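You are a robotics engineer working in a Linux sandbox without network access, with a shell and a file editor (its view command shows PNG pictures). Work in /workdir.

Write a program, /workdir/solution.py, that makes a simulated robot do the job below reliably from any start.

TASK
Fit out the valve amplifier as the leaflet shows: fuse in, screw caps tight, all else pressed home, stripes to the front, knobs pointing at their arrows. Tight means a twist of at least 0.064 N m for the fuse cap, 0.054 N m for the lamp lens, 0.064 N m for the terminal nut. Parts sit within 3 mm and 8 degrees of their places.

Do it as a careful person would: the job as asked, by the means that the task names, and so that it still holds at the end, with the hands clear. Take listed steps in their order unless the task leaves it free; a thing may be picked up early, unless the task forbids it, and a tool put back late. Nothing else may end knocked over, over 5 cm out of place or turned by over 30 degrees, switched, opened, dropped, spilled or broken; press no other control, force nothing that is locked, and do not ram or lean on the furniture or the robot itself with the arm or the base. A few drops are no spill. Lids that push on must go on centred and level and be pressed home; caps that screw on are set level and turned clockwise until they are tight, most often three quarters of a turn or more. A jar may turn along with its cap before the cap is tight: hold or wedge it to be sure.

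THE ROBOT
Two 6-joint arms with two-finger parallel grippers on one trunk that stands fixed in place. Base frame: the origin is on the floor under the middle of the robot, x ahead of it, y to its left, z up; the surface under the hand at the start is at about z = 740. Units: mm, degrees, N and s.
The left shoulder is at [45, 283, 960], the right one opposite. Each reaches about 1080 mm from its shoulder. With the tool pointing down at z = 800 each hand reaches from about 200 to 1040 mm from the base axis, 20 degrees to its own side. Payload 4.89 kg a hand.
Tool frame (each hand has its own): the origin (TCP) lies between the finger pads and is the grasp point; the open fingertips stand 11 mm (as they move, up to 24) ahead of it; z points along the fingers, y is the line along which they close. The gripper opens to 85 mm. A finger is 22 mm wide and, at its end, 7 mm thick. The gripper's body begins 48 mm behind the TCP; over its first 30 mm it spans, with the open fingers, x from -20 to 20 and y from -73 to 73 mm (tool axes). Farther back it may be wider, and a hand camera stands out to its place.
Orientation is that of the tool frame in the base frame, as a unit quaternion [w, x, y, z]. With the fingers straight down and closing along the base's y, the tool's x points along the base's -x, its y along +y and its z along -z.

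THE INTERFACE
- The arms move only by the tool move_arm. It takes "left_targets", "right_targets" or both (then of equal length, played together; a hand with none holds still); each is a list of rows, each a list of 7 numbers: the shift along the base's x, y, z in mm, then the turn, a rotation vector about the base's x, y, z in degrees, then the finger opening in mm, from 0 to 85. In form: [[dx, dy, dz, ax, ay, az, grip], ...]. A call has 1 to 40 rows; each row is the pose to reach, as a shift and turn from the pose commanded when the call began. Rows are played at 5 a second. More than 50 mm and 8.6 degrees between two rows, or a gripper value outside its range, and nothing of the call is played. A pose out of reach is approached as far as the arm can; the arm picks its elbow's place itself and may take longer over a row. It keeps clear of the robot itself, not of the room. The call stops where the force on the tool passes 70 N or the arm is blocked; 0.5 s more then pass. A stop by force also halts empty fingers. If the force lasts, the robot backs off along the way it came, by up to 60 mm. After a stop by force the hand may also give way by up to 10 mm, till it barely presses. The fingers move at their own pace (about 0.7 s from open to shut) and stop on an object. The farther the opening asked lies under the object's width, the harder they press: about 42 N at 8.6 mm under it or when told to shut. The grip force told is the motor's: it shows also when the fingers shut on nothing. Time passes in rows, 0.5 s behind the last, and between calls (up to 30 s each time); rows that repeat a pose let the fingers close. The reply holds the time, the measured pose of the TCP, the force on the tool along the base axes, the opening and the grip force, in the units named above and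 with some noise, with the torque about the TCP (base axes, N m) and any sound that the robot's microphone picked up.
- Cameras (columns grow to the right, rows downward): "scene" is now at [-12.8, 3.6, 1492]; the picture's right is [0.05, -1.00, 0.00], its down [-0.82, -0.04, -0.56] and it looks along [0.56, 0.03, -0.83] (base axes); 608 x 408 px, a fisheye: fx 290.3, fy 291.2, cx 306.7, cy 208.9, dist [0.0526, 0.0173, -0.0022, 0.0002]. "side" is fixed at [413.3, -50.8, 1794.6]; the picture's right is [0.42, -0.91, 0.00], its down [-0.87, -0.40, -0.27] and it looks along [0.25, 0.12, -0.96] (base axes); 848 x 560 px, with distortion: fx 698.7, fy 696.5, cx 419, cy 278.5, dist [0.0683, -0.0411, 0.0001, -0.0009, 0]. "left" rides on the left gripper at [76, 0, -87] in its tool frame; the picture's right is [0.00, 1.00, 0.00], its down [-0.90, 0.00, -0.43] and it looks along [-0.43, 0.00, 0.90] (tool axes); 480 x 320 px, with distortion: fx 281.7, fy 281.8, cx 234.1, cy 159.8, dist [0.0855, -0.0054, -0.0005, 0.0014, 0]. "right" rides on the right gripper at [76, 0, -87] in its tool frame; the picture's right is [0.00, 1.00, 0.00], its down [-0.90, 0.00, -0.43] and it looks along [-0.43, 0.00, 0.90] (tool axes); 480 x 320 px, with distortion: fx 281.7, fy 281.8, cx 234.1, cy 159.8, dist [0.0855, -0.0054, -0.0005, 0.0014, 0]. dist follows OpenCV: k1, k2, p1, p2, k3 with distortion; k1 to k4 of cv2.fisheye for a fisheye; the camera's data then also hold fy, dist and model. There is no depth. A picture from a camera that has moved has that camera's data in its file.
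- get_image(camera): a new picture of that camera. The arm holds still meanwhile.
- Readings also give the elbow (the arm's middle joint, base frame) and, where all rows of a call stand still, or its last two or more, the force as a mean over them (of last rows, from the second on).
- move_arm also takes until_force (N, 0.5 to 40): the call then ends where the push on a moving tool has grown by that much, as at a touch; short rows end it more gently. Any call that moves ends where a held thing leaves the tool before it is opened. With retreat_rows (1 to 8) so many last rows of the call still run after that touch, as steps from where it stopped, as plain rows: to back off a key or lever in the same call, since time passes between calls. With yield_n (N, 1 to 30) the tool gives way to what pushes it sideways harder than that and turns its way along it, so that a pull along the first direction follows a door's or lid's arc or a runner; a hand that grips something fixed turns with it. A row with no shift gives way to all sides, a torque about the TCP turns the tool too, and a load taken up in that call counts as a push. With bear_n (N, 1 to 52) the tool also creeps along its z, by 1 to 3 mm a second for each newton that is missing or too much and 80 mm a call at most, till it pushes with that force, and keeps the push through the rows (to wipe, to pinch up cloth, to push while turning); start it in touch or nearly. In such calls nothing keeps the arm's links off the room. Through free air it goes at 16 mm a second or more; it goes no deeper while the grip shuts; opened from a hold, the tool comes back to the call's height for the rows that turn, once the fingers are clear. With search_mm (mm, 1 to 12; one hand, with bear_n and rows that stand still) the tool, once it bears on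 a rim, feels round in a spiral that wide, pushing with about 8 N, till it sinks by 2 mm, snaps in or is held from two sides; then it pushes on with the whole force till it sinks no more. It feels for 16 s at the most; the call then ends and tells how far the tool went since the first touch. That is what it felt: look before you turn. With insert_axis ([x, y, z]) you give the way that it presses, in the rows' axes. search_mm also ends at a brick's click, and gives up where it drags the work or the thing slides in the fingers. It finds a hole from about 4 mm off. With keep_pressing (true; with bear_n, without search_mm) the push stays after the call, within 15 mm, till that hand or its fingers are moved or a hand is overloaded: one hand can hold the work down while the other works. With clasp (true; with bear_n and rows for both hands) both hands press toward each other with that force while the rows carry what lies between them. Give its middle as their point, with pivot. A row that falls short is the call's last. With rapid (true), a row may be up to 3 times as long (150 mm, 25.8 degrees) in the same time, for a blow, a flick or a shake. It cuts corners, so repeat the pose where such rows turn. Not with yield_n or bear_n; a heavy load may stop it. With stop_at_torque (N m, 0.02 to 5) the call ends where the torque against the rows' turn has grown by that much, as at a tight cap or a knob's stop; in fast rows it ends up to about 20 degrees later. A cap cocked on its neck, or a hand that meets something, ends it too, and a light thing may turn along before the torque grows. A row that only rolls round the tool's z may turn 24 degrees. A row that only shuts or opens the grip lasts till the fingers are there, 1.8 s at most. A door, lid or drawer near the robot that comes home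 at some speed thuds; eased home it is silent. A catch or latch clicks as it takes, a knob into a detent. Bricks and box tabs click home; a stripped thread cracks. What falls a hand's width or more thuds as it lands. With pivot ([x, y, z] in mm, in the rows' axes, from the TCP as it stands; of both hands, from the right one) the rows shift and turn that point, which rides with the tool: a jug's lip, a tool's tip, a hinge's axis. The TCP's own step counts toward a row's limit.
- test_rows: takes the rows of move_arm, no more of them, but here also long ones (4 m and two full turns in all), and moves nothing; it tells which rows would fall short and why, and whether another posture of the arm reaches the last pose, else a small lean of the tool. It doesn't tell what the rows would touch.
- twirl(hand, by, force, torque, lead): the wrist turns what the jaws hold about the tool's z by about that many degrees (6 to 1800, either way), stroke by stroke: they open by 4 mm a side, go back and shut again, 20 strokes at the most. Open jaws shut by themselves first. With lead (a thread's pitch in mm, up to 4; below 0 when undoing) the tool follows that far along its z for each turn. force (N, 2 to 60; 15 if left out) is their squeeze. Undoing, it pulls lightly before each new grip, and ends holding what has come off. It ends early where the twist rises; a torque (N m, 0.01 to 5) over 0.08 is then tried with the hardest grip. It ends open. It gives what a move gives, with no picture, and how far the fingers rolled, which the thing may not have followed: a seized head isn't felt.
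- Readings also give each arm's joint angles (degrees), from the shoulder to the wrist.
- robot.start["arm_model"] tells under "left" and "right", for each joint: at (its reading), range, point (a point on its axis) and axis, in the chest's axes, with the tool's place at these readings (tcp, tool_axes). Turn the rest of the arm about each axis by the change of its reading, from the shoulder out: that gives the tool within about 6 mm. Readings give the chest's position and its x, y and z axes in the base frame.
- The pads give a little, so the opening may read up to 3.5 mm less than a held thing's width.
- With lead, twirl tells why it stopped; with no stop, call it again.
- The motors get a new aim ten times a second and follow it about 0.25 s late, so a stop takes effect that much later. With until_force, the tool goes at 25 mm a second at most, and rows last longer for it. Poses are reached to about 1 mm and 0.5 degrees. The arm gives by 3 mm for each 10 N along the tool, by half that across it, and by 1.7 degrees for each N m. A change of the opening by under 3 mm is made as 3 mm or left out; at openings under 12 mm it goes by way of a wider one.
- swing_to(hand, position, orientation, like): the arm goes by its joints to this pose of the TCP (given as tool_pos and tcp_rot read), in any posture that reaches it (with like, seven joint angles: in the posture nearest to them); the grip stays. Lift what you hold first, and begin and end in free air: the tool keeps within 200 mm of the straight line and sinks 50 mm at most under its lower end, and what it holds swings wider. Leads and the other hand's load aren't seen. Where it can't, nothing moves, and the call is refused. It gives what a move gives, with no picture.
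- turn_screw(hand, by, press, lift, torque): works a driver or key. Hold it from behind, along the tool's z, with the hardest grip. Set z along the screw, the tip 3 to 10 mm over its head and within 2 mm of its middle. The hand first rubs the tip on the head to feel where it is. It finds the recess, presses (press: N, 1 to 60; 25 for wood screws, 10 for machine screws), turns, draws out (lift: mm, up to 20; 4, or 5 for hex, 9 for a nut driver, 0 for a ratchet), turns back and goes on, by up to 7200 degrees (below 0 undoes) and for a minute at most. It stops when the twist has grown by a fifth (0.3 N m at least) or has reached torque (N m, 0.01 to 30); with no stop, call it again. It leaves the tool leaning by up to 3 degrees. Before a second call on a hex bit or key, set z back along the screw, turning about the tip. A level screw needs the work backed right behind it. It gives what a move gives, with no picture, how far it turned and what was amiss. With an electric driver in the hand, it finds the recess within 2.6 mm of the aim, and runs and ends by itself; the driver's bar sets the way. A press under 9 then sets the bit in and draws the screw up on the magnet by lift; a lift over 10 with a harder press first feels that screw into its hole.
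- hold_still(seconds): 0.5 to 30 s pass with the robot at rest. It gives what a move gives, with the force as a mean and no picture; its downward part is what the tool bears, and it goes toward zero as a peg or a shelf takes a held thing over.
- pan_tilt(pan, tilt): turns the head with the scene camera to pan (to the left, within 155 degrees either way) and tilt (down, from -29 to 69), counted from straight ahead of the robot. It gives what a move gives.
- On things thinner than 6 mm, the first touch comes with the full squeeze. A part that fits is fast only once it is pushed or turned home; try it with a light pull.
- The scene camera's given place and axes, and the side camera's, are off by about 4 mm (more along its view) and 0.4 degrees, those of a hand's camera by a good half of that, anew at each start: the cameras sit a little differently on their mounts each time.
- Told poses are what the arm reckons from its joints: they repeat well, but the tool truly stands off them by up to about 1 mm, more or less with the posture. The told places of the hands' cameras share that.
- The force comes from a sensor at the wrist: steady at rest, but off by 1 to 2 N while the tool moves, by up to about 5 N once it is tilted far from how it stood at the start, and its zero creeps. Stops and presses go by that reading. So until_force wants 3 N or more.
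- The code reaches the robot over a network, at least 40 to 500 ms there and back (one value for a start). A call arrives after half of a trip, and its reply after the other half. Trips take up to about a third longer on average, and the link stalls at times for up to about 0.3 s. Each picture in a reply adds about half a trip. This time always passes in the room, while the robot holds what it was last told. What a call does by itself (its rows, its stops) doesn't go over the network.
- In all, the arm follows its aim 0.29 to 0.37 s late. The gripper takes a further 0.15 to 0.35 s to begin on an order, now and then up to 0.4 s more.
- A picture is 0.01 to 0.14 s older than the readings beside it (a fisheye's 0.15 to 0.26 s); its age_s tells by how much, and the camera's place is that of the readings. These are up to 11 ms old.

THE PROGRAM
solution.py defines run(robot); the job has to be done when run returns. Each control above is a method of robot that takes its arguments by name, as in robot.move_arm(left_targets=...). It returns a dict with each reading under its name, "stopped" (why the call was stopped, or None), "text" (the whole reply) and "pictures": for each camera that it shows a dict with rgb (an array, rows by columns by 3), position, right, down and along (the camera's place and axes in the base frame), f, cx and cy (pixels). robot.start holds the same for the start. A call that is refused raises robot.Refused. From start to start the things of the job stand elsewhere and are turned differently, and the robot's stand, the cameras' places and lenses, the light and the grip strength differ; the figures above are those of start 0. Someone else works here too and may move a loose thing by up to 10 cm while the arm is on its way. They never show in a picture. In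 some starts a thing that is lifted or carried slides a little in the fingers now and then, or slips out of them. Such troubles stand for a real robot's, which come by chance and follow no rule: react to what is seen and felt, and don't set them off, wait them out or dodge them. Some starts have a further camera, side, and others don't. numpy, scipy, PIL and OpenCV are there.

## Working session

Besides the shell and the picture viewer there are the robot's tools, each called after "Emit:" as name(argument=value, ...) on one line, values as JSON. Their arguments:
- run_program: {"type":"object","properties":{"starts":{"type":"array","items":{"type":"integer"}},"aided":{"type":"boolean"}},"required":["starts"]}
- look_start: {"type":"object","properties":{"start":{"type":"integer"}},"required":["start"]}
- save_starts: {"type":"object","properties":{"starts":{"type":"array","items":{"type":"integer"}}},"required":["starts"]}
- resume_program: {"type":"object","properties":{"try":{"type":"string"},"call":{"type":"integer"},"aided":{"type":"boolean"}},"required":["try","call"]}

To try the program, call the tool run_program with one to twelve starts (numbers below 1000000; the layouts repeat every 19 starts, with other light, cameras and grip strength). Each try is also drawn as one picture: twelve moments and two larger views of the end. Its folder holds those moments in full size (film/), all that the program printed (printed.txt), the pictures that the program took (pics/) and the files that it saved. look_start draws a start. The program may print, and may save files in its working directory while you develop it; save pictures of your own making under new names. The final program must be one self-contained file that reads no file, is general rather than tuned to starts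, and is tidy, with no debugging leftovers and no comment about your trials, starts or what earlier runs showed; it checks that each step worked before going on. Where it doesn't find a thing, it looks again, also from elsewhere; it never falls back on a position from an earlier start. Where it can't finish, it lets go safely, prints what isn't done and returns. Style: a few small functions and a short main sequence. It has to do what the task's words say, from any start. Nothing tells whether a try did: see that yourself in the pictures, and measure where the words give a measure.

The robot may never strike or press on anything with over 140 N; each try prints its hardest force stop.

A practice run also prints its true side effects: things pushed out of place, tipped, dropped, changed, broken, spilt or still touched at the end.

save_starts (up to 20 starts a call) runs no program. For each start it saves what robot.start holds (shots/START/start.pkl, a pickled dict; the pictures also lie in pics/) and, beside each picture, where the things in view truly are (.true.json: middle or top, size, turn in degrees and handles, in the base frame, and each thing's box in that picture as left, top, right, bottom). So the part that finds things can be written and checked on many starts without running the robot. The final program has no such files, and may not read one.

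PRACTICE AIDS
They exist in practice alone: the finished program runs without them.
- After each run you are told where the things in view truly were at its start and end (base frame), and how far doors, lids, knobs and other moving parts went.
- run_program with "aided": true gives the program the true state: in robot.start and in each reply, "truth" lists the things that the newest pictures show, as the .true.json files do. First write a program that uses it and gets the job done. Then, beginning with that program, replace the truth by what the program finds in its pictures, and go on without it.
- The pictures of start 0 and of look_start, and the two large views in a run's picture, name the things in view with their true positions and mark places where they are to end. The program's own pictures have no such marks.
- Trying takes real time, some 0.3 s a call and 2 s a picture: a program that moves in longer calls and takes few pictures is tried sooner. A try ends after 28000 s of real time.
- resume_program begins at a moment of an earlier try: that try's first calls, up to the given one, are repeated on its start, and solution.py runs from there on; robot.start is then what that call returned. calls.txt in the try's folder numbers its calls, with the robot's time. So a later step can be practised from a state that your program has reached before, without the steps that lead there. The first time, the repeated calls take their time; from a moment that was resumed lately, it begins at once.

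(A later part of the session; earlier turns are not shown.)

```bash
cd /workdir/dev; cat f_bench.py g_plan.py
```

```text
# ---------------------------------------------------------------- the bench

SURVEY_ROWS = [[(440, y, 1010, 0, 0) for y in (437, 312, 187, 62)],
               [(630, y, 1010, 0, 0) for y in (62, 187, 312, 437)],
               [(850, 350, 1010, -90, 0), (830, 110, 1010, -100, 0), (850, 150, 1010, 80, 0)]]
SCAN_ROW = [(610, y, 1110, 0, 25) for y in range(50, 800, 100)]
CRUISE = 940.0
DECK_LOOKS = [(130, -25, 0), (90, 0, 0), (0, 0, 50), (0, 20, -50), (-90, 0, 0), (-130, -25, 0)]


class Clutter:
    """Whatever else stands on the bench, as columns under the points that a scan found.

    Just behind the farthest of them a wall is reckoned with, and things that may hang on it.
    """
    PITCH, LOW, SHAPE = 7.0, np.array([200, -950, TABLE]), np.array([150, 272, 60])

    def __init__(self, points):
        x, y, z = self.cells(points)
        tops = np.full(self.SHAPE[:2], -1)
        np.maximum.at(tops, (x, y), z)
        tops[[0, -1]] = tops[:, [0, -1]] = -1
        free = np.arange(self.SHAPE[2]) > tops[..., None]
        far = int(np.percentile(x, 99.5)) if len(x) else self.SHAPE[0] - 1
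        free[far + 5:] = free[far:, :, -4:] = False
        self.room = distance_transform_edt(free, self.PITCH).astype(np.float32)

    def cells(self, points):
        return tuple(np.moveaxis(((points - self.LOW) / self.PITCH).round().astype(int).clip(0, self.SHAPE - 1), -1, 0))

    def distance(self, points):
        return self.room[self.cells(points)]


class Bench:
    """What is known of the things on the bench, and how the hands get about among them."""

    def __init__(self, robot):
        self.arms = [Arm(robot, "left"), Arm(robot, "right")]
        self.active = None
        self.chassis = self.rack = self.area = None
        self.cloud = np.zeros((0, 3))
        self.clutter = Clutter(self.cloud)
        self.loose = []         # the parts that wait
        self.fitted = []        # the seats that are done
        self.attempts = Counter()
        self.first_views, self.first_parts = [], []
        self.doubts = []        # sightings that did not bear a closer look

    def fixtures(self):
        known = [(self.chassis, CHASSIS), (self.rack, [RACK])]
        return [solid.moved(place) for place, solids in known if place is not None for solid in solids]

    def solids(self, without=None):
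        parts = self.loose + [Part(seat.kind, seat.place(self.chassis)) for seat in self.fitted]
        return self.fixtures() + [solid for part in parts if part is not without for solid in part.solids()]

    def room(self, arm, stances, gap, solids, load=(), enough=12.0, leeway=0.0):
        """How far the hand, its wrist and its load stay from everything, for each stance; below 0 if out of reach."""
        room = np.where(arm.leeway(stances) > leeway, enough, -99.0)
        if room.max(initial=0) > 0:
            tools, balls = tool_pose(stances[room > 0]), np.vstack([hand_balls(round(gap)), *load])
            points = np.concatenate([carry(tools, balls[:, :3]), arm.links(tools)[0]], 1)
            radii = np.r_[balls[:, 3], 60, 60, 65]
            free = np.minimum(points[..., 2] - TABLE, self.clutter.distance(points)) - radii
            room[room > 0] = np.minimum(free, clearance(solids + TRUNK, points, radii, enough)).min(1)
        return room

    def route(self, arm, goal):
        """The corners of the lowest free way to the goal."""
        start, goal, solids = arm.stance, arm.unwound(goal), self.solids()
        load = [solid.moved(inverse(arm.tool) @ pose(-sag * UP)).balls()
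                for solid in (arm.load.solids() if arm.load else ()) for sag in (0, 12)]
        leeway = min(0, arm.leeway(start), arm.leeway(goal)) - 4

        def room(a, b):
            return self.room(arm, between(a, b, 10, 5), arm.gap, solids, load, leeway=leeway).min()

        need = [np.clip(room(end, end) - 3, -50, 1) for end in (start, goal)]
        lowest = min(start[2], goal[2])
        if (lowest > CRUISE or np.linalg.norm((goal - start)[:2]) < 60) and room(start, goal) > 9:
            return [goal]
        for by_hub, height in product((False, True), np.arange(lowest if load else max(lowest, CRUISE), 1130, 15)):
            up, over = (arm.within_reach(raised(end, max(height - end[2], 0))) for end in (start, goal))
            hub = np.r_[520, 150 * arm.sign, 1050, (up[3] + over[3]) / 2, 0]
            cruise = [up, hub, over] if by_hub else [up, over]
            if all(room(a, b) > 9 for a, b in zip(cruise, cruise[1:])) and room(start, up) > need[0] and room(over, goal) > need[1]:
                return cruise + [goal]
        raise Trouble(f"no free way for the {arm.side} arm")

    def travel(self, arm, goal, grip=None):
        """Take the arm to the goal, with the other one out of its way."""
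        if self.active not in (None, arm):
            self.park(self.active)
        self.active = arm
        if grip is not None and grip < arm.grip:
            arm.set_grip(grip)
        for corner in self.route(arm, goal):
            if np.abs(corner - arm.stance).max() > 1.5:
                arm.glide(corner)
        if grip is not None and grip > arm.grip:
            arm.set_grip(grip)

    def park(self, arm):
        self.active = arm
        self.travel(arm, arm.mirrored(PARKED))
        self.active = None

    def look_from(self, arm, stance):
        self.travel(arm, arm.within_reach(stance), 85)
        return arm.look()

    def look_at(self, point, toward, distance, without=None):
        """A picture of the point, from as near to that direction and distance as a hand can get."""
        solids, options = self.solids(without), []
        heading, lean, away = np.array(list(product(range(-180, 180, 15), range(-30, 31, 15), distance + np.arange(0, 160, 50)))).T
        stances = np.c_[np.zeros((len(away), 3)), heading, lean]
        cameras = tool_pose(stances) @ MOUNT
        back = -cameras[:, :3, :3] @ unit(np.array([0, -0.08, 1]))
        stances[:, :3] = point + back * away[:, None] - cameras[:, :3, 3]
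        sight = point + back[:, None] * np.arange(15, distance, 6)[:, None]
        hidden = (np.minimum(clearance(solids, sight), self.clutter.distance(sight)).min(1) / -8 + 1).clip(0, 2)
        cost = np.degrees(np.arccos((back @ unit(toward)).clip(-1, 1))) + 0.15 * away + 0.1 * np.abs(lean) + 30 * hidden
        for arm in self.arms:
            room = self.room(arm, stances, 85, self.solids(), enough=15)
            total = cost + arm.strain(stances) + 12 * (arm is not self.active) + 1000 * (room < 14)
            options.append((total.min(), arm, stances[total.argmin()]))
        total, arm, stance = min(options, key=lambda option: option[0])
        if total > 1000:
            raise Trouble("no hand gets a look there")
        return self.look_from(arm, stance)

    def survey(self):
        """Look over the whole bench, and find the chassis, the rack and the parts that are still to go in."""
        first = self.area is None
        rows = SURVEY_ROWS + [SCAN_ROW] * first
        for arm in self.arms:
            self.park(arm)
        halves = [[[self.look_from(arm, arm.mirrored(s)) for s in row] for row in rows] for arm in self.arms]
        rows = [sorted(left + right, key=lambda view: view.eye[1]) for left, right in zip(*halves)]
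        views = rows[0] + rows[1] + rows[2]
        chassis = find_plate(views, DECK_MARKS)
        rack = None if chassis is None else find_plate(views, RACK_MARKS, [s.moved(chassis) for s in CHASSIS])
        if rack is None:
            raise Trouble("the chassis or the rack is not to be seen")
        self.chassis = chassis
        self.put_rack(rack)
        if first:
            self.loose = [Part(kind, rack @ upright(at, 180), keyed=True) for kind, *at in RACK_STOCK]
            self.sift(scan([rows[0], rows[1], rows[3]]))
            for arm in reversed(self.arms):
                self.set_up_camera(arm)
            self.sift(scan([rows[0], rows[1], rows[3]]))
            self.put_rack(fit(views, lambda eye: RACK_MARKS, rack, PLATE_MOVES, 4, self.fixtures()[:-1])[0])
        self.take_stock(views)
        self.sift(self.cloud)
        if first:
            corners = [solid.corners() for solid in self.solids()]
            self.area = Delaunay(np.vstack(corners)[:, :2])
            self.first_views, self.first_parts = views, [replace(part) for part in self.loose]

    def put_rack(self, rack):
        """Take note of the rack's pose. What stands in it goes along; parts that stand in nothing are forgotten."""
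        self.loose = [part for part in self.loose if part.place[2, 3] > TABLE + 3 and not part.lies
                      and sum(map(part.matches, self.doubts)) < 2]
        for part in self.loose:
            if RACK.moved(self.rack).distance(part.place[:3, 3]) < 2:
                part.place = rack @ inverse(self.rack) @ part.place
        self.rack = rack

    def sift(self, cloud):
        """Strike the points of known things from a scan, which leaves the clutter."""
        if len(cloud):
            self.cloud = cloud[clearance(self.solids(), cloud * [1, 1, 0] + UP * (TABLE + 10)) > 14]
        self.clutter = Clutter(self.cloud)

    def set_up_camera(self, arm):
        middle, views = self.chassis[:3, 3], []
        for turn, lean, aside in DECK_LOOKS:
            heading = bearing(middle - arm.shoulder) + turn * arm.sign
            place = middle + aside * self.chassis[:3, 0] - (3 * lean + 20) * spoke(heading)
            stances = np.array([arm.within_reach(np.r_[place[:2], z, heading, lean]) for z in range(930, 1050, 20)])
            views.append(self.look_from(arm, stances[(self.room(arm, stances, 85, self.solids()) > 11).argmax()]))
        self.chassis = calibrate(views, self.chassis)

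    def take_stock(self, views):
        """Find the parts that are still missing: on the table, or else on the rack or the chassis."""
        wanted = Counter(seat.kind for seat in SEATS if seat not in self.fitted) - Counter(part.kind for part in self.loose)
        slabs = self.fixtures()[0], self.fixtures()[-1]
        floors = [(TABLE, BENCH, lambda grid: clearance(slabs, grid + UP) > 5)]
        for slab in slabs[::-1][:2 if self.first_views else 1]:
            corners = slab.corners()
            floors.append((corners[:, 2].max(), (corners.min(0), corners.max(0)), lambda grid, s=slab: s.distance(grid) < 1))
        for floor, spread, allowed in floors:
            solids = self.solids()
            found = spot_parts(views, list(+wanted), floor, spread, allowed, [s for s in solids if s.corners()[:, 2].max() > floor + 3])
            for merit, part in sorted(((self.merit(part, views), part) for part in found), key=lambda pair: -pair[0]):
                free = clearance(self.solids(), part.middle[None])[0] > 0.6 * part.kind.radius
                if wanted[part.kind] > 0 and free and merit > 0.06:
                    wanted[part.kind] -= 1
                    self.loose.append(part)

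    def merit(self, part, views):
        """How far a sighting is to be trusted."""
        top = np.r_[part.middle[:2], part.top]
        sights = [top + np.outer(np.arange(35, 400, 5), unit(view.eye - top)) for view in part.best_of(views)]
        screened = np.mean([self.clutter.distance(sight).min() < 4 for sight in sights])
        side, chassis_side = carry(inverse(self.rack), [part.middle, self.chassis[:3, 3]])[:, 1]
        beyond_rack = side * np.sign(chassis_side) < -100
        unusual = part.lies != (part.kind in (CAN, CAPACITOR)) and part.kind is not FUSE_CAP
        doubts = sum(map(part.matches, self.doubts))
        merit = part.quality * part.score * 0.5 ** (beyond_rack + unusual + 1.5 * doubts) * (1 - screened)
        if merit > 0.06 and self.is_stranger(part):
            merit *= 0.4 * (part.kind.tint is not None)
        return merit

    def is_stranger(self, part):
        """Whether the sighting is of something that was there from the first, and was not one of the parts."""
        if not self.first_views or any(map(part.matches, self.first_parts)):
            return False
        then = replace(part)
        then.refit(part.best_of(self.first_views), 2)
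        return then.quality > 0.7 * part.quality


# ---------------------------------------------------------------- planning

@dataclass
class Move:
    """Take the part with this stance, and bring it to the target pose."""
    arm: Arm
    pick: np.ndarray
    width: float
    opening: float
    target: np.ndarray
    cost: float


def grasps(part):
    """Rows of stance, width, cost and span for all the ways in which the fingers may take the part where it is."""
    kind, ways, place = part.kind, [], part.flipped() if part.inverted else part.place
    width, length = 2 * kind.radius, kind.height + kind.pins
    if part.lies:
        top = bearing(place[:3, 2])
        for share, turn, lean in product((0.5, 0.62, 0.38, 0.75), (0, 180), (0, 15, 25, 35, 45, 55, -15, -25, -35, -45, -55)):
            ways.append((share * kind.height, top + turn, lean, width, 8 * abs(share - 0.55), width))
        for skew, turn, lean in product((15, -15, 30, -30), (0, 180), (0, 10, -10)):
            span = (width + 22 * abs(spoke(skew)[1])) / spoke(skew)[0]
            ways.append((kind.height / 2, top + turn + skew, lean, width, 6 + abs(skew) / 5, span))
        for turn, lean in product((90, -90), range(-30, 31, 5)) if length < 72 else ():
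            ways.append((length / 2 - kind.pins, top + turn, lean, length, 4, length))
    else:
        leans = (35, -35, 55, -55) if part.inverted else (0, 2, -2, 4, -4) if kind.lead else (0, 8, -8, 20, -20)
        for hold, turn, lean in product(kind.holds, np.arange(kind.flats / 2, 360, kind.flats or 15), leans):
            cost = 3 * kind.holds.index(hold) + 3 * (lean != 0) + abs(lean) / (2 if kind.lead else 8)
            ways.append((hold, bearing(place[:3, 0]) + turn, lean, width, cost, width))
    along, heading, lean, width, cost, span = np.array(ways, float).T
    corner, cosine = 11 * np.abs(np.sin(np.radians(lean))), np.cos(np.radians(lean))
    depth = np.minimum(7, (kind.radius - min(2.5, kind.radius / 2) - corner) / cosine) if part.lies else 0
    stances = np.c_[carry(place, np.outer(along if part.lies else along + corner, UP)), heading, lean]
    return np.c_[backed(stances, fingertip(width) - depth), width, cost, span]


def settled(part, stance):
    """The part's pose once the fingers have shut on it, which draws a lying part into line with them."""
    skew = wrap(stance[3] - bearing(part.place[:3, 2]), 90) * part.lies
    return upright(part.middle, skew) @ pose(-part.middle) @ part.place


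def standoff(stance, gap, top):
    """How far the hand has to draw back for its fingertips to be well over the level top."""
    lean = np.radians(stance[..., 4])
    return (top + 12 + 11 * np.abs(np.sin(lean)) - stance[..., 2]) / np.cos(lean) + fingertip(gap)


def access(bench, arm, stances, gap, top, lift, solids, turns=()):
    """The room that the hand has at each stance, when it draws back from there, when it lifts and when it turns."""
    room = bench.room(arm, stances, gap, solids)
    ways = [(backed(stances, share * standoff(stances, gap, top)), 0) for share in (1, 0.6, 0.3)] + [(raised(stances, lift), 0)]
    for way, leeway in ways + [(stances + [0, 0, 0, turn, 0], -15) for turn in turns]:
        room[room > 0] = np.minimum(room[room > 0], bench.room(arm, way[room > 0], gap, solids, leeway=leeway))
    return room


def crowding(room):
    return np.where(room > 1.2, 30 / room.clip(1.2, 10), np.inf)


def possible_picks(bench, arm, part, solids):
    """Rows of stance, width, cost and opening for the grasps that the arm can get at."""
    rows, picks = grasps(part), []
    for span, spare in product(np.unique(rows[:, 7]), (14, 7)):
        some, opening = rows[rows[:, 7] == span], min(max(span + spare, 15), 85)
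        room = access(bench, arm, some[:, :5], opening, part.top, part.lift, solids)
        cost = some[:, 6] + crowding(room) + arm.strain(some[:, :5]) + 4 * (spare < 10) + (arm is not bench.active)
        cost += 6 * (np.abs(wrap(some[:, None, :5] - arm.tried)) < [25, 25, 25, 20, 12]).all(2).sum(1)
        picks.append(np.c_[some[:, :6], cost, np.full(len(some), opening)])
    picks = np.vstack(picks)
    return picks[np.isfinite(picks[:, 6])]


def moves_to(bench, arm, part, picks, goal, solids, seat=None):
    """The moves that bring the part to where goal is and into its posture, cheapest first."""
    kind = part.kind
    tilts = (0,) if goal.lies == part.lies else (-90, 90)
    index, turn, tilt = np.array(list(product(range(len(picks)), range(0, 360, 15), tilts)), int).reshape(-1, 3).T
    holds = (inverse(tool_pose(picks[:, :5])) @ [settled(part, pick) for pick in picks])[index]
    headings = picks[index, 3] + turn + (0 if part.lies else bearing(goal.place[:3, 0]) - bearing(part.place[:3, 0]))
    puts = np.c_[np.zeros((len(index), 3)), wrap(headings), picks[index, 4] + tilt]
    targets = tool_pose(puts) @ holds
    puts[:, :3] = goal.middle - carry(targets, UP[None] * kind.height / 2)[:, 0]
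    targets[:, :3, 3] += puts[:, :3]
    cost = picks[index, 6] + np.abs(puts[:, 4]) / 20
    fits = (np.abs(targets[:, 2, 2] - goal.place[2, 2]) < 0.1) & (np.abs(puts[:, 4]) < 66)
    if seat and kind.period and part.keyed:
        fits &= np.abs(wrap(turn, kind.period)) < 1
        cost += 4 * ((holds[:, :3, 0] @ [1, 0, 0] < 0.55) & bool(kind.mark) & (not kind.flats))
    for width in np.unique(picks[:, 5]):
        some = np.flatnonzero(fits & (picks[index, 5] == width))
        _, sample, same = np.unique(puts[some].round(), axis=0, return_index=True, return_inverse=True)
        stances = puts[some[sample]]
        lift, turns = (seat.hover, range(-STROKE, 0, 30) if seat.turns else ()) if seat else (goal.lift, ())
        room = access(bench, arm, stances, width + 9, goal.top, lift, solids, turns)
        cost[some] += (crowding(room) + arm.strain(stances))[same.ravel()]
    order = [i for i in np.argsort(cost) if fits[i] and np.isfinite(cost[i])]
    _, firsts = np.unique(np.round(bearing(targets[order, :3, 2 if goal.lies else 0]) / 45), return_index=True)
    return [Move(arm, picks[index[i], :5], *picks[index[i], [5, 7]], targets[i], cost[i]) for i in np.take(order, np.sort(firsts))]


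def open_spots(bench, near, solids):
    """A few places among the known things, clear of the table's front edge and with much room round them."""
    spots = level_grid(*BENCH, TABLE, 15).reshape(-1, 3)
    for toward_edge in (0, 50):
        spots = spots[bench.area.find_simplex(spots[:, :2] - (toward_edge, 0)) >= 0]
    room = np.minimum(clearance(solids, spots + 10 * UP, enough=100), bench.clutter.distance(spots + 10 * UP))
    worth, chosen = np.where(room > 40, room - 0.1 * np.linalg.norm(spots - near, axis=1), -np.inf), []
    while len(chosen) < 6 and np.isfinite(worth.max()):
        chosen.append(spots[worth.argmax()])
        worth[np.linalg.norm(spots - chosen[-1], axis=1) < 80] = -np.inf
    return chosen


def resting_places(bench, part, seat, lies, solids):
    """Where the part may wait between two grasps: on the table, or with its pins in a hole of the rack."""
    kind = part.kind
    if kind.pins and not lies:
        holes = RACK_HOLES if kind is CAPACITOR else [(x, y, z) for k, x, y, z in RACK_STOCK if k is kind]
        rests = [Part(kind, bench.rack @ upright(hole)) for hole in holes]
        return [rest for rest in rests if clearance(solids, rest.middle[None])[0] > kind.radius]
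    spots = open_spots(bench, (part.middle + seat.place(bench.chassis)[:3, 3]) / 2, solids)
    return [Part(kind, lying_pose(kind, spot + UP * kind.radius, 0) if lies else upright(spot)) for spot in spots]


def first_move(bench, part, seat, regrasps, solids):
    """The first move of a way into the seat with so many regrasps, or None."""
    if regrasps < part.lies + 2 * part.inverted:
        return None
    picks = [(arm, possible_picks(bench, arm, part, solids)) for arm in bench.arms]

    def moves(goal, seat=None):
        found = [move for arm, rows in picks if len(rows) for move in moves_to(bench, arm, part, rows, goal, solids, seat)]
        return sorted(found, key=lambda move: move.cost)[:4]

    if not regrasps:
        return next(iter(moves(Part(part.kind, seat.place(bench.chassis)), seat)), None)
    rests = resting_places(bench, part, seat, part.inverted or part.lies and regrasps > 1, solids)
    for move in sorted((move for rest in rests for move in moves(rest)), key=lambda move: move.cost)[:12]:
        if first_move(bench, Part(part.kind, move.target, keyed=part.keyed and not part.lies), seat, regrasps - 1, solids):
            return move
```

```bash
cd /workdir/dev; cat h_skills.py i_main.py z_dev.py; cat cfg.json
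```

```text
# ---------------------------------------------------------------- looking closely

PLAIN = 0.3     # the contrast from which a stripe or pointer counts as seen


def locate(bench, part, views):
    """Correct a loose part's pose by close views."""
    solids, seen = bench.solids(part), replace(part)
    if seen.refit(views, 6, solids) < 15 or seen.quality < 0.2:
        bench.doubts.append(replace(part))
        raise Trouble(f"the {part.kind.name} is not where it was seen")
    part.place = seen.place


def read_mark(part, view, solids, fine=True):
    """Turn a standing part's pose to where the view shows its mark; returns how squarely that was seen, 0 to 1."""
    if part.lies or part.inverted or not part.kind.mark:
        return 0
    contrast, turn = part.mark_in(view, solids)
    turned = part.place @ upright(0, turn)
    square = abs(unit((view.eye - part.middle)[:2]) @ turned[:2, 0]) * (contrast > PLAIN)
    if square > 0.8 and fine or square > 0 and (abs(turn) > 12 or not part.keyed):
        part.place, part.keyed = turned, True
    return square


def find_mark(bench, part):
    """Go round a standing part until its mark has been seen from straight ahead."""
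    front, glimpses = bearing(np.array([300, 0, 0]) - part.middle), 0
    for angle in (0, 120, -120, 60, -60, 180, 0):
        side = part.place[:3, 0] if part.keyed else spoke(front + angle)
        if part.kind.flats:
            side = 0.4 * side * np.sign(side @ spoke(front))
        view = bench.look_at(part.middle, UP + 1.2 * side, 150, part)
        locate(bench, part, [view])
        square = read_mark(part, view, bench.solids(part))
        glimpses += square > 0
        if square > 0.8 or glimpses > 1:
            return
    bench.doubts.append(replace(part))
    raise Trouble(f"the mark of the {part.kind.name} is not to be seen")


def find_bottom(bench, part):
    """Look at both ends of a lying part: its top is the plainer one."""
    views = [bench.look_at(part.middle, UP + side * part.place[:3, 2], 160, part) for side in (-1, 1)]
    locate(bench, part, views)
    part.place = max(part.place, part.flipped(), key=lambda place: Part(part.kind, place).pattern(views, bench.solids(part)))


def refit_chassis(bench, view, covers):
    """The chassis's pose as this very view shows it, which takes out the arm's own error."""
    covers = covers + [solid for solid in bench.solids()[1:]]
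    moves = np.vstack([SLIDING, SHIFTS[2]]) * [[1], [1], [0.3], [0.4]]
    chassis, quality, seen = fit([view], lambda eye: DECK_MARKS, bench.chassis, moves, 3, covers=covers)
    if seen > 25 and quality < 0.3:
        raise Trouble("the chassis is not where it was seen")
    return chassis if seen > 25 else bench.chassis


# ---------------------------------------------------------------- handling

DABS = [(0, 0), (2, 0), (-2, 0), (0, 2), (0, -2), (4, 0), (-4, 0), (2, 2), (2, -2), (-2, 2), (-2, -2)]


def take_hold(bench, part, move):
    """Shut the fingers on the part as planned; declines if a last look shows it to lie otherwise."""
    arm, planned = move.arm, replace(part)
    arm.tried = np.vstack([arm.tried, move.pick])
    bench.travel(arm, backed(move.pick, standoff(move.pick, move.opening, part.top)), move.opening)
    view = arm.look()
    locate(bench, part, [view])
    read_mark(part, view, bench.solids(part))
    if np.linalg.norm(part.middle - planned.middle) > 3 or np.linalg.norm(turn_between(planned.place, part.place)) > 8:
        arm.tried = arm.tried[:-1]
        return False
    pick = stance_of(part.place @ inverse(planned.place) @ tool_pose(move.pick))
    arm.glide(backed(pick, standoff(pick, move.opening, part.top)))
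    if arm.feel(pick, 6, 4):
        raise Trouble(f"the fingers met something on their way to the {part.kind.name}")
    arm.set_grip(0)
    if not -4.5 < arm.gap - move.width < 3:
        arm.set_grip(move.opening)
        bench.doubts.append(replace(part))
        raise Trouble(f"the fingers did not close on the {part.kind.name}")
    bench.loose.remove(part)
    arm.load, arm.origin = part, settled(part, pick)
    arm.hold = pose(carry(inverse(arm.tool), pick[:3]) * [1, 0, 1]) @ inverse(tool_pose(pick)) @ arm.origin
    return True


def lift(arm):
    if arm.feel(raised(arm.stance, arm.load.lift), 30, 4):
        raise Trouble(f"the {arm.load.kind.name} sticks")


def lower_into(arm, tries, slack, snaps=False):
    """Feel the held part down to within slack of a place. Each try names one, and how widely to search round it."""
    def has_entered():
        return arm.snapped or -3 < arm.stance[2] - goal[2] < slack or arm.is_caught()

    kind, hover = arm.load.kind, arm.stance[2]
    for place, spread in tries:
        goal = arm.stance_for(place)
        arm.glide(raised(goal, hover - goal[2]))
        arm.snapped = False
        arm.sink(goal[2], 9 if snaps and kind.pins else 5)
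        entered = has_entered()
        if spread and not entered:
            arm.search(spread)
            entered = has_entered()
        if entered and snaps and not arm.snapped:
            arm.sink(goal[2], 18, 1)
            entered = has_entered()
        if entered:
            return
        arm.rise(hover - arm.stance[2])
    raise Trouble(f"the {kind.name} does not go in")


def release(bench, arm, place):
    """Leave the held part at this pose: open the fingers, and draw them back gently."""
    part, arm.load = arm.load, None
    part.place, part.keyed = place, part.keyed and not part.lies
    bench.loose.append(part)
    arm.set_grip(max(arm.gap + 9, 15))
    arm.glide(backed(arm.stance, standoff(arm.stance, arm.gap, part.top)), 3 if part.lies else 15)


def set_down(bench, arm, place):
    """Stand or lay the held part on the table, or put its pins in a hole of the rack."""
    rest, goal = Part(arm.load.kind, place), arm.stance_for(place)
    bench.travel(arm, raised(goal, rest.lift))
    if rest.lift > 14:
        lower_into(arm, [(pose(upright(0, goal[3])[:3, :2] @ dab) @ place, 0) for dab in DABS], 7)
    else:
        arm.sink(goal[2] - 6, 4)
    release(bench, arm, pose((arm.load.middle - rest.middle) * [1, 1, 0]) @ place)


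def screw_tight(bench, arm, seat):
    """Turn the held part down its thread until the twist has risen in two strokes running."""
    part, arm.load, stops = arm.load, None, 0
    bench.loose.append(part)
    for _ in range(int(360 * (seat.turns + 3) / STROKE)):
        stops = stops + 1 if arm.stroke(part.kind.lead) else 0
        if stops == 2:
            part.place, part.seated = seat.place(bench.chassis), True
            return arm.rise(standoff(arm.stance, arm.gap, part.top + seat.slack))
    raise Trouble(f"the {part.kind.name} does not screw down")


def install(bench, arm, seat, target):
    """Bring the held part into its seat and make it fast."""
    part = arm.load
    bench.attempts[seat] += 1
    bench.travel(arm, raised(arm.stance_for(seat.place(bench.chassis, target)), seat.hover))
    view = arm.look()
    home = seat.place(refit_chassis(bench, view, part.solids()), target)
    if part.kind.pins:
        read_mark(part, view, [], fine=False)
        arm.hold = inverse(arm.tool) @ part.place
    turned = [(home @ upright(0, turn), 3) for turn in (7, -7) if part.kind.pins]
    lower_into(arm, [(home, 3), (home, 6)] + turned, seat.slack, seat.snaps)
    if seat.turns:
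        screw_tight(bench, arm, seat)
    else:
        part.seated = True
        release(bench, arm, home)


def fingertip_over(bench, point, solids, way=0 * UP):
    """The arm and the stance that best set the shut fingertips on the point and can go that way from there."""
    heading, lean = np.array(list(product(range(0, 360, 15), (0, 8, -8, 16, -16, 25, -25))), float).T
    stances = np.c_[np.tile(point, (len(lean), 1)), heading, lean]
    stances[:, :3] -= (tool_pose(stances)[:, :3, 0] * 9 * np.sign(lean)[:, None])
    stances, options = backed(stances, fingertip(0)), []
    for arm in bench.arms:
        room = np.min([bench.room(arm, stances + np.r_[shift, 0, 0], 0, solids) for shift in (-2 * UP, 30 * UP, way)], 0)
        cost = crowding(room) + arm.strain(stances) + np.abs(lean) + 4 * (arm is not bench.active)
        cost += np.abs(wrap(heading - arm.stance[3])) / 200 + np.abs(spoke(heading + 90) @ way) / 5
        options.append((cost.min(), arm, stances[cost.argmin()]))
    cost, arm, stance = min(options, key=lambda option: option[0])
    if not np.isfinite(cost):
        raise Trouble("no fingertip gets there")
    return arm, stance


def press(bench, part, seat, force):
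    """Press on the top of the part in its seat; returns how far above home it stands."""
    top = carry(seat.place(bench.chassis), UP * seat.kind.height)
    arm, stance = fingertip_over(bench, top, [s for s in bench.solids(part) if s.distance(top) > 12])
    bench.travel(arm, raised(stance, seat.slack + 15), 0)
    height = arm.sink(stance[2], force)
    arm.rise(seat.slack + 15 - height)
    return height


def is_home(bench, part, seat):
    """Feel whether the seated part is home, pressing it there if it is a push fit, and see where a knob points."""
    for force in (25, 36) if seat.snaps else (4,):
        height = press(bench, part, seat, force)
        if height < 3:
            break
    if height < -3:
        bench.loose.remove(part)
        raise Trouble(f"the {part.kind.name} is not in its seat")
    if part.kind is KNOB:
        find_mark(bench, part)
    part.seated = height < 3 and (part.kind is not KNOB or abs(turn_between(seat.place(bench.chassis), part.place)[2]) < 5)
    part.place = pose(UP * height * (height > 3)) @ part.place
    return part.seated


def inspect(bench):
    """Look over the fitted parts. Those that do not show plainly have to be checked again."""
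    middle = carry(bench.chassis, UP * DECK)
    views = [bench.look_at(middle, UP + bench.chassis[:3, :3] @ side, 230) for side in ((-0.3, -0.5, 0), (0.3, -0.5, 0), (0, 0.3, 0))]
    for seat in [seat for seat in bench.fitted if seat.kind not in (FUSE, DRIVER)]:
        seen = Part(seat.kind, seat.place(bench.chassis))
        seen.refit(views, 0, [solid for solid in bench.solids() if solid.distance(seen.middle) > 0])
        if seen.quality < 0.28:
            bench.fitted.remove(seat)
            bench.loose.append(Part(seat.kind, seat.place(bench.chassis), keyed=True, seated=True))


def roll_out(bench, part):
    """Roll or drag a hemmed-in part toward more room, under the shut fingertips."""
    def room_toward(way):
        points = part.middle + np.array([far * way + high * UP for far in (20, 40, 60) for high in (0, 70)])
        return np.minimum(clearance(solids, points, enough=80), bench.clutter.distance(points)).sum()

    solids = bench.solids(part)
    way = max(spoke(bearing(part.place[:3, 2]) + np.arange(0, 360, 90)), key=room_toward)
    start = part.middle + UP * part.kind.radius - 7 * way
    arm, stance = fingertip_over(bench, start, solids, 30 * way)
    bench.travel(arm, raised(stance, 20), 0)
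    arm.sink(stance[2], 3, 1)
    arm.feel(arm.stance + np.r_[30 * way - UP, 0, 0], 12)
    arm.rise(20)
    part.place = nudged(part.place, np.r_[15 * way, 0, 0, 0])


def let_go(bench):
    """After a trouble: put back what the hand holds, and draw the hand clear."""
    arm = bench.active
    if arm is None:
        return
    with suppress(Trouble):
        arm.glide(raised(arm.stance, 20) if arm.load else backed(arm.stance, 40), 10)
    with suppress(Trouble):
        if arm.load:
            set_down(bench, arm, arm.origin)
    with suppress(Trouble):
        if arm.load:
            arm.sink(TABLE, 4, 3)
            release(bench, arm, arm.load.place)


# ---------------------------------------------------------------- the job

def advance(bench, part, seat):
    """Bring the part into its seat, or else one step nearer to it. Tells whether the part was moved."""
    plans = ((regrasps, first_move(bench, part, seat, regrasps, bench.solids(part))) for regrasps in range(3))
    regrasps, move = next((plan for plan in plans if plan[1]), (0, None))
    if move is None and not part.lies:
        raise Trouble(f"the {part.kind.name} cannot be brought to its seat")
    if move is None:
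        roll_out(bench, part)
    elif not take_hold(bench, part, move):
        return False
    elif seat.turns and seat.holds(part, bench.chassis):
        screw_tight(bench, move.arm, seat)
    elif regrasps:
        lift(move.arm)
        set_down(bench, move.arm, move.target)
    else:
        lift(move.arm)
        install(bench, move.arm, seat, move.target)
    return True


def fill(bench, seat):
    """See one part home in this seat."""
    parts = [part for part in bench.loose if part.kind is seat.kind]
    if not parts:
        raise Trouble(f"no {seat.kind.name} is to be seen")
    part, moved = min(parts, key=lambda part: (not seat.holds(part, bench.chassis), part.lies, part.middle[0])), True
    if bench.attempts[seat] % 3 == 2 and part.kind in (FUSE_CAP, CAPACITOR, CAN) and part.place[2, 3] < TABLE + DECK - 5:
        part.place = part.flipped()     # it has failed twice, so it may be standing on its head
    for _ in range(12):
        if part.seated and is_home(bench, part, seat):
            bench.loose.remove(part)
            return bench.fitted.append(seat)
        if part.lies and moved:
            find_bottom(bench, part)
        elif part.kind.mark and not (part.lies or part.inverted or part.keyed):
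            find_mark(bench, part)
        moved = advance(bench, part, seat)
    raise Trouble(f"the {seat.kind.name} does not get home")


def fill_all(bench):
    for seat in SEATS:
        if seat not in bench.fitted:
            fill(bench, seat)


def run(robot):
    bench = Bench(robot)
    for _ in range(16):
        try:
            bench.survey()
            fill_all(bench)
            inspect(bench)
            fill_all(bench)
            break
        except (Trouble, robot.Refused) as trouble:
            print(f"Looking again: {trouble}.")
            let_go(bench)
    for arm in bench.arms:
        with suppress(Trouble):
            bench.park(arm)
    undone = [seat.kind.name for seat in SEATS if seat not in bench.fitted]
    print("Not done: " + ", ".join(undone) if undone else "The amplifier is fitted out.")


# ================================================================ DEV ONLY
import pickle, json, os, sys, time, traceback, functools
np.set_printoptions(precision=1, suppress=True, linewidth=200)
CFG = json.load(open('/workdir/dev/cfg.json'))
LOG = open('log.txt', 'w'); META = open('views.pkl', 'wb')
class D: n = 0; t = 0; depth = 0; truth = []; bench = None; troubles = 0; T0 = time.time(); tag = ''
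def log(*a): print(f'{D.n:4d} {D.t:6.0f} ' + ' ' * D.depth, *a, file=LOG, flush=True)
NAMES = {'knob': 'pointer knob', 'capacitor': 'filter capacitor', 'fuse': 'cartridge fuse', 'rectifier': 'rectifier valve'}
def centre(p): return carry(p.place, UP * (p.kind.height - p.kind.pins) / 2)
def vs(p):
    name = NAMES.get(p.kind.name, p.kind.name)
    ts = [t for t in D.truth if t['name'] == name or ('nut' in name and 'nut' in t['name'])]
    s = f"{p.kind.name} {centre(p)} {'L%.0f' % bearing(p.place[:3, 2]) if p.lies else 'S%.0f' % bearing(p.place[:3, 0])} q{p.quality:.2f}"
    if ts:
        t = min(ts, key=lambda t: np.linalg.norm(t['centre'] - centre(p)))
        s += f" | err {centre(p) - t['centre']} " + (f"yaw {t['yaw']:.0f}" if p.lies else f"dyaw {wrap(bearing(p.place[:3, 0]) - 90 - t['yaw']):.0f}") + f" tilt {t['tilt']}"
    return s
class Proxy:
    def __init__(s, r): s.r = r; s.start = r.start; s.Refused = r.Refused
    def __getattr__(s, k):
        f = getattr(s.r, k)
        def g(**o):
            r = f(**o); D.n += 1; D.t = r.get('t', D.t)
            if k == 'get_image': D.truth = r.get('truth', []); p = dict(r['pictures'][o['camera']]); p['jpg'] = cv2.imencode('.jpg', p.pop('rgb'), [cv2.IMWRITE_JPEG_QUALITY, 98, cv2.IMWRITE_JPEG_SAMPLING_FACTOR, cv2.IMWRITE_JPEG_SAMPLING_FACTOR_444])[1]; D.pic = p
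            if r.get('heard'): log('heard', r['heard'])
            if k == 'twirl': log('twirl', r[o['hand'] + '_contact_force'], r.get('fingers rolled'), r.get('strokes'), (r['stopped'] or '')[:80], r[o['hand'] + '_tool_pos'], r[o['hand'] + '_joint angles'][-1])
            elif 'search_mm' in o: log('search', [k for k in o if 'targ' in k][0][:1], r[[k for k in o if 'targ' in k][0][:-7] + 'tool_pos'], r[[k for k in o if 'targ' in k][0][:-7] + 'contact_force'], (r['stopped'] or '').split(':')[-1].split(';')[0], [v for k, v in r.items() if 'went' in k])
            elif r.get('stopped') and 'until_force' not in o: log('STOP', r['stopped'][:200])
            D.last = r
            return r
        return g
def watch(owner, name, before=None, after=None):
    f = getattr(owner, name) if owner else globals()[name]
    @functools.wraps(f)
    def g(*a, **o):
        if before: log(name, before(*a, **o)); D.depth += 1
        old, D.tag = D.tag, name if not owner else D.tag
        try: r = f(*a, **o)
        finally: D.depth -= bool(before); D.tag = old
        if after:
            s = after(r, *a, **o)
            if s is not None: log(name, '->', s)
        return r
    setattr(owner, name, g) if owner else globals().__setitem__(name, g)
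def dump(p): return p.kind.name, p.place.copy()
def _look(v, arm):
    b = D.bench
    pickle.dump(dict(n=D.n, pic=D.pic, side=arm.side, tool=arm.tool, gap=arm.gap, mount=arm.mount, tag=D.tag, truth=D.truth, chassis=b.chassis, rack=b.rack,
                     loose=[dump(p) for p in b.loose], fitted=[SEATS.index(s) for s in b.fitted], load=arm.load and dump(arm.load)), META); META.flush()
def _fill(b, seat):
    D.bench = b
    st = dict(n=D.n, chassis=b.chassis, rack=b.rack, cloud=b.cloud, area=b.area.points, loose=[(*dump(p), p.keyed) for p in b.loose], fitted=[SEATS.index(s) for s in b.fitted],
              arms=[(a.mount, a.grip) for a in b.arms], active=b.active and b.arms.index(b.active))
    pickle.dump(st, open(f'state{D.n}.pkl', 'wb'))
    return f'=========== {SEATS.index(seat)} {seat.kind.name} real {time.time() - D.T0:.0f} cpu {time.process_time():.0f}'
def _let(b):
    D.troubles += 1; e = sys.exc_info()[1]
    log('TROUBLE', e, [f'{f.name}' for f in traceback.extract_tb(e.__traceback__) if f.name != 'g'])
    log('last reply:', D.last['text'][:300].replace('\n', ' '))
    if D.troubles > CFG.get('troubles', 3): raise SystemExit
    return ''
def _chassis(r, b, v, c):
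    t = [t for t in D.truth if 'chassis' in t['name']]
    return f"{(r - b.chassis)[:3, 3]} {wrap(bearing(r[:3, 0]) - bearing(b.chassis[:3, 0])):.1f} q{D.fit[1]:.2f} n{D.fit[2]}" + (f" err {r[:2, 3] - t[0]['centre'][:2]}" if t else '') + ' HELD ' + vs(v.arm.load) + f' gap {v.arm.gap}'
def _init(r, b, robot): D.bench = b
watch(Bench, '__init__', None, _init)
watch(Arm, 'look', None, _look)
watch(None, 'fit', None, lambda r, *a, **o: setattr(D, 'fit', r))
watch(Bench, 'survey', lambda b: '', lambda r, b: f"chassis {b.chassis[:2, 3]} {bearing(b.chassis[:3, 0]):.1f} rack {b.rack[:2, 3]} {bearing(b.rack[:3, 0]):.1f} cloud {len(b.cloud)} " + '; '.join(f"{p.kind.name} {p.middle[0]:.0f},{p.middle[1]:.0f}{'L' * int(p.lies)} {p.score:.2f}*{p.quality:.2f}" for p in b.loose if p.score).replace('screening ', ''))
watch(Bench, 'merit', None, lambda r, b, p, v: f'{p.kind.name} {p.middle} {p.lies} {r:.2f}' if r > .05 else None)
watch(None, 'fill', _fill)
watch(None, 'let_go', _let)
watch(Part, 'refit', None, lambda r, p, *a, **o: f'{vs(p)} n{r}' if D.tag in ('locate', 'inspect') else None)
watch(None, 'locate'); watch(None, 'find_mark', lambda *a: ''); watch(None, 'find_bottom', lambda *a: '', lambda r, b, p: vs(p))
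watch(Part, 'mark_in', None, lambda r, *a: f'{r[0]:.2f} {r[1]:.1f}')
watch(Part, 'pattern', None, lambda r, *a: f'{r}'[:5])
watch(None, 'refit_chassis', None, _chassis)
watch(None, 'is_home', None, lambda r, b, p, s: f'{r} ' + vs(p))
watch(None, 'take_hold', lambda b, p, m: f'{m.arm.side} {m.pick} w{m.width:.0f} o{m.opening:.0f} c{m.cost:.1f} to {m.target[:3, 3]}')
watch(None, 'set_down', lambda b, a, p: f'{a.stance_for(p)}')
watch(None, 'install', lambda *a: '')
watch(None, 'roll_out', lambda b, p: vs(p))
watch(Arm, 'sink', None, lambda r, a, l, f, *x: f"{r:.1f} F{f} {a.stance} {D.last[a.side + '_contact_force']}")
watch(None, 'press', lambda *a: ''); watch(None, 'inspect', lambda *a: '')
_play = Arm.follow; D.forces = []
def play(a, *x, **o):
    r = _play(a, *x, **o); D.forces = D.forces[-2:] + [a.force]; return r
Arm.follow = play
watch(Arm, 'is_caught', None, lambda r, a: f'{r} {(D.forces[1] - D.forces[0]) @ a.tool[:3, 1]:.1f} {D.forces[0]} {D.forces[1]}')
_run = run
def run(robot):
    if CFG.get('state'):
        st = pickle.load(open(CFG['state'], 'rb')); K = {s.kind.name: s.kind for s in SEATS}; real = Bench.survey; D.n = st['n']
        def once(b):
            Bench.survey = real
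            b.chassis, b.rack, b.cloud, b.area = st['chassis'], st['rack'], st['cloud'], Delaunay(st['area']); b.clutter = Clutter(b.cloud)
            b.loose = [Part(K[k], p, kd) for k, p, kd in st['loose']]; b.fitted = [SEATS[i] for i in st['fitted']]
            for a, (m, g) in zip(b.arms, st['arms']): a.mount, a.grip = m, g
            b.active = None if st['active'] is None else b.arms[st['active']]
        Bench.survey = once
    if CFG.get('seats'): SEATS[:] = [SEATS[i] for i in CFG['seats']]
    try: _run(Proxy(robot))
    except SystemExit: print('dev stop')
    except Exception: log(traceback.format_exc()); print(traceback.format_exc()[-400:])
    log(f'END real {time.time() - D.T0:.0f} cpu {time.process_time():.0f}')
{"troubles":3}
```

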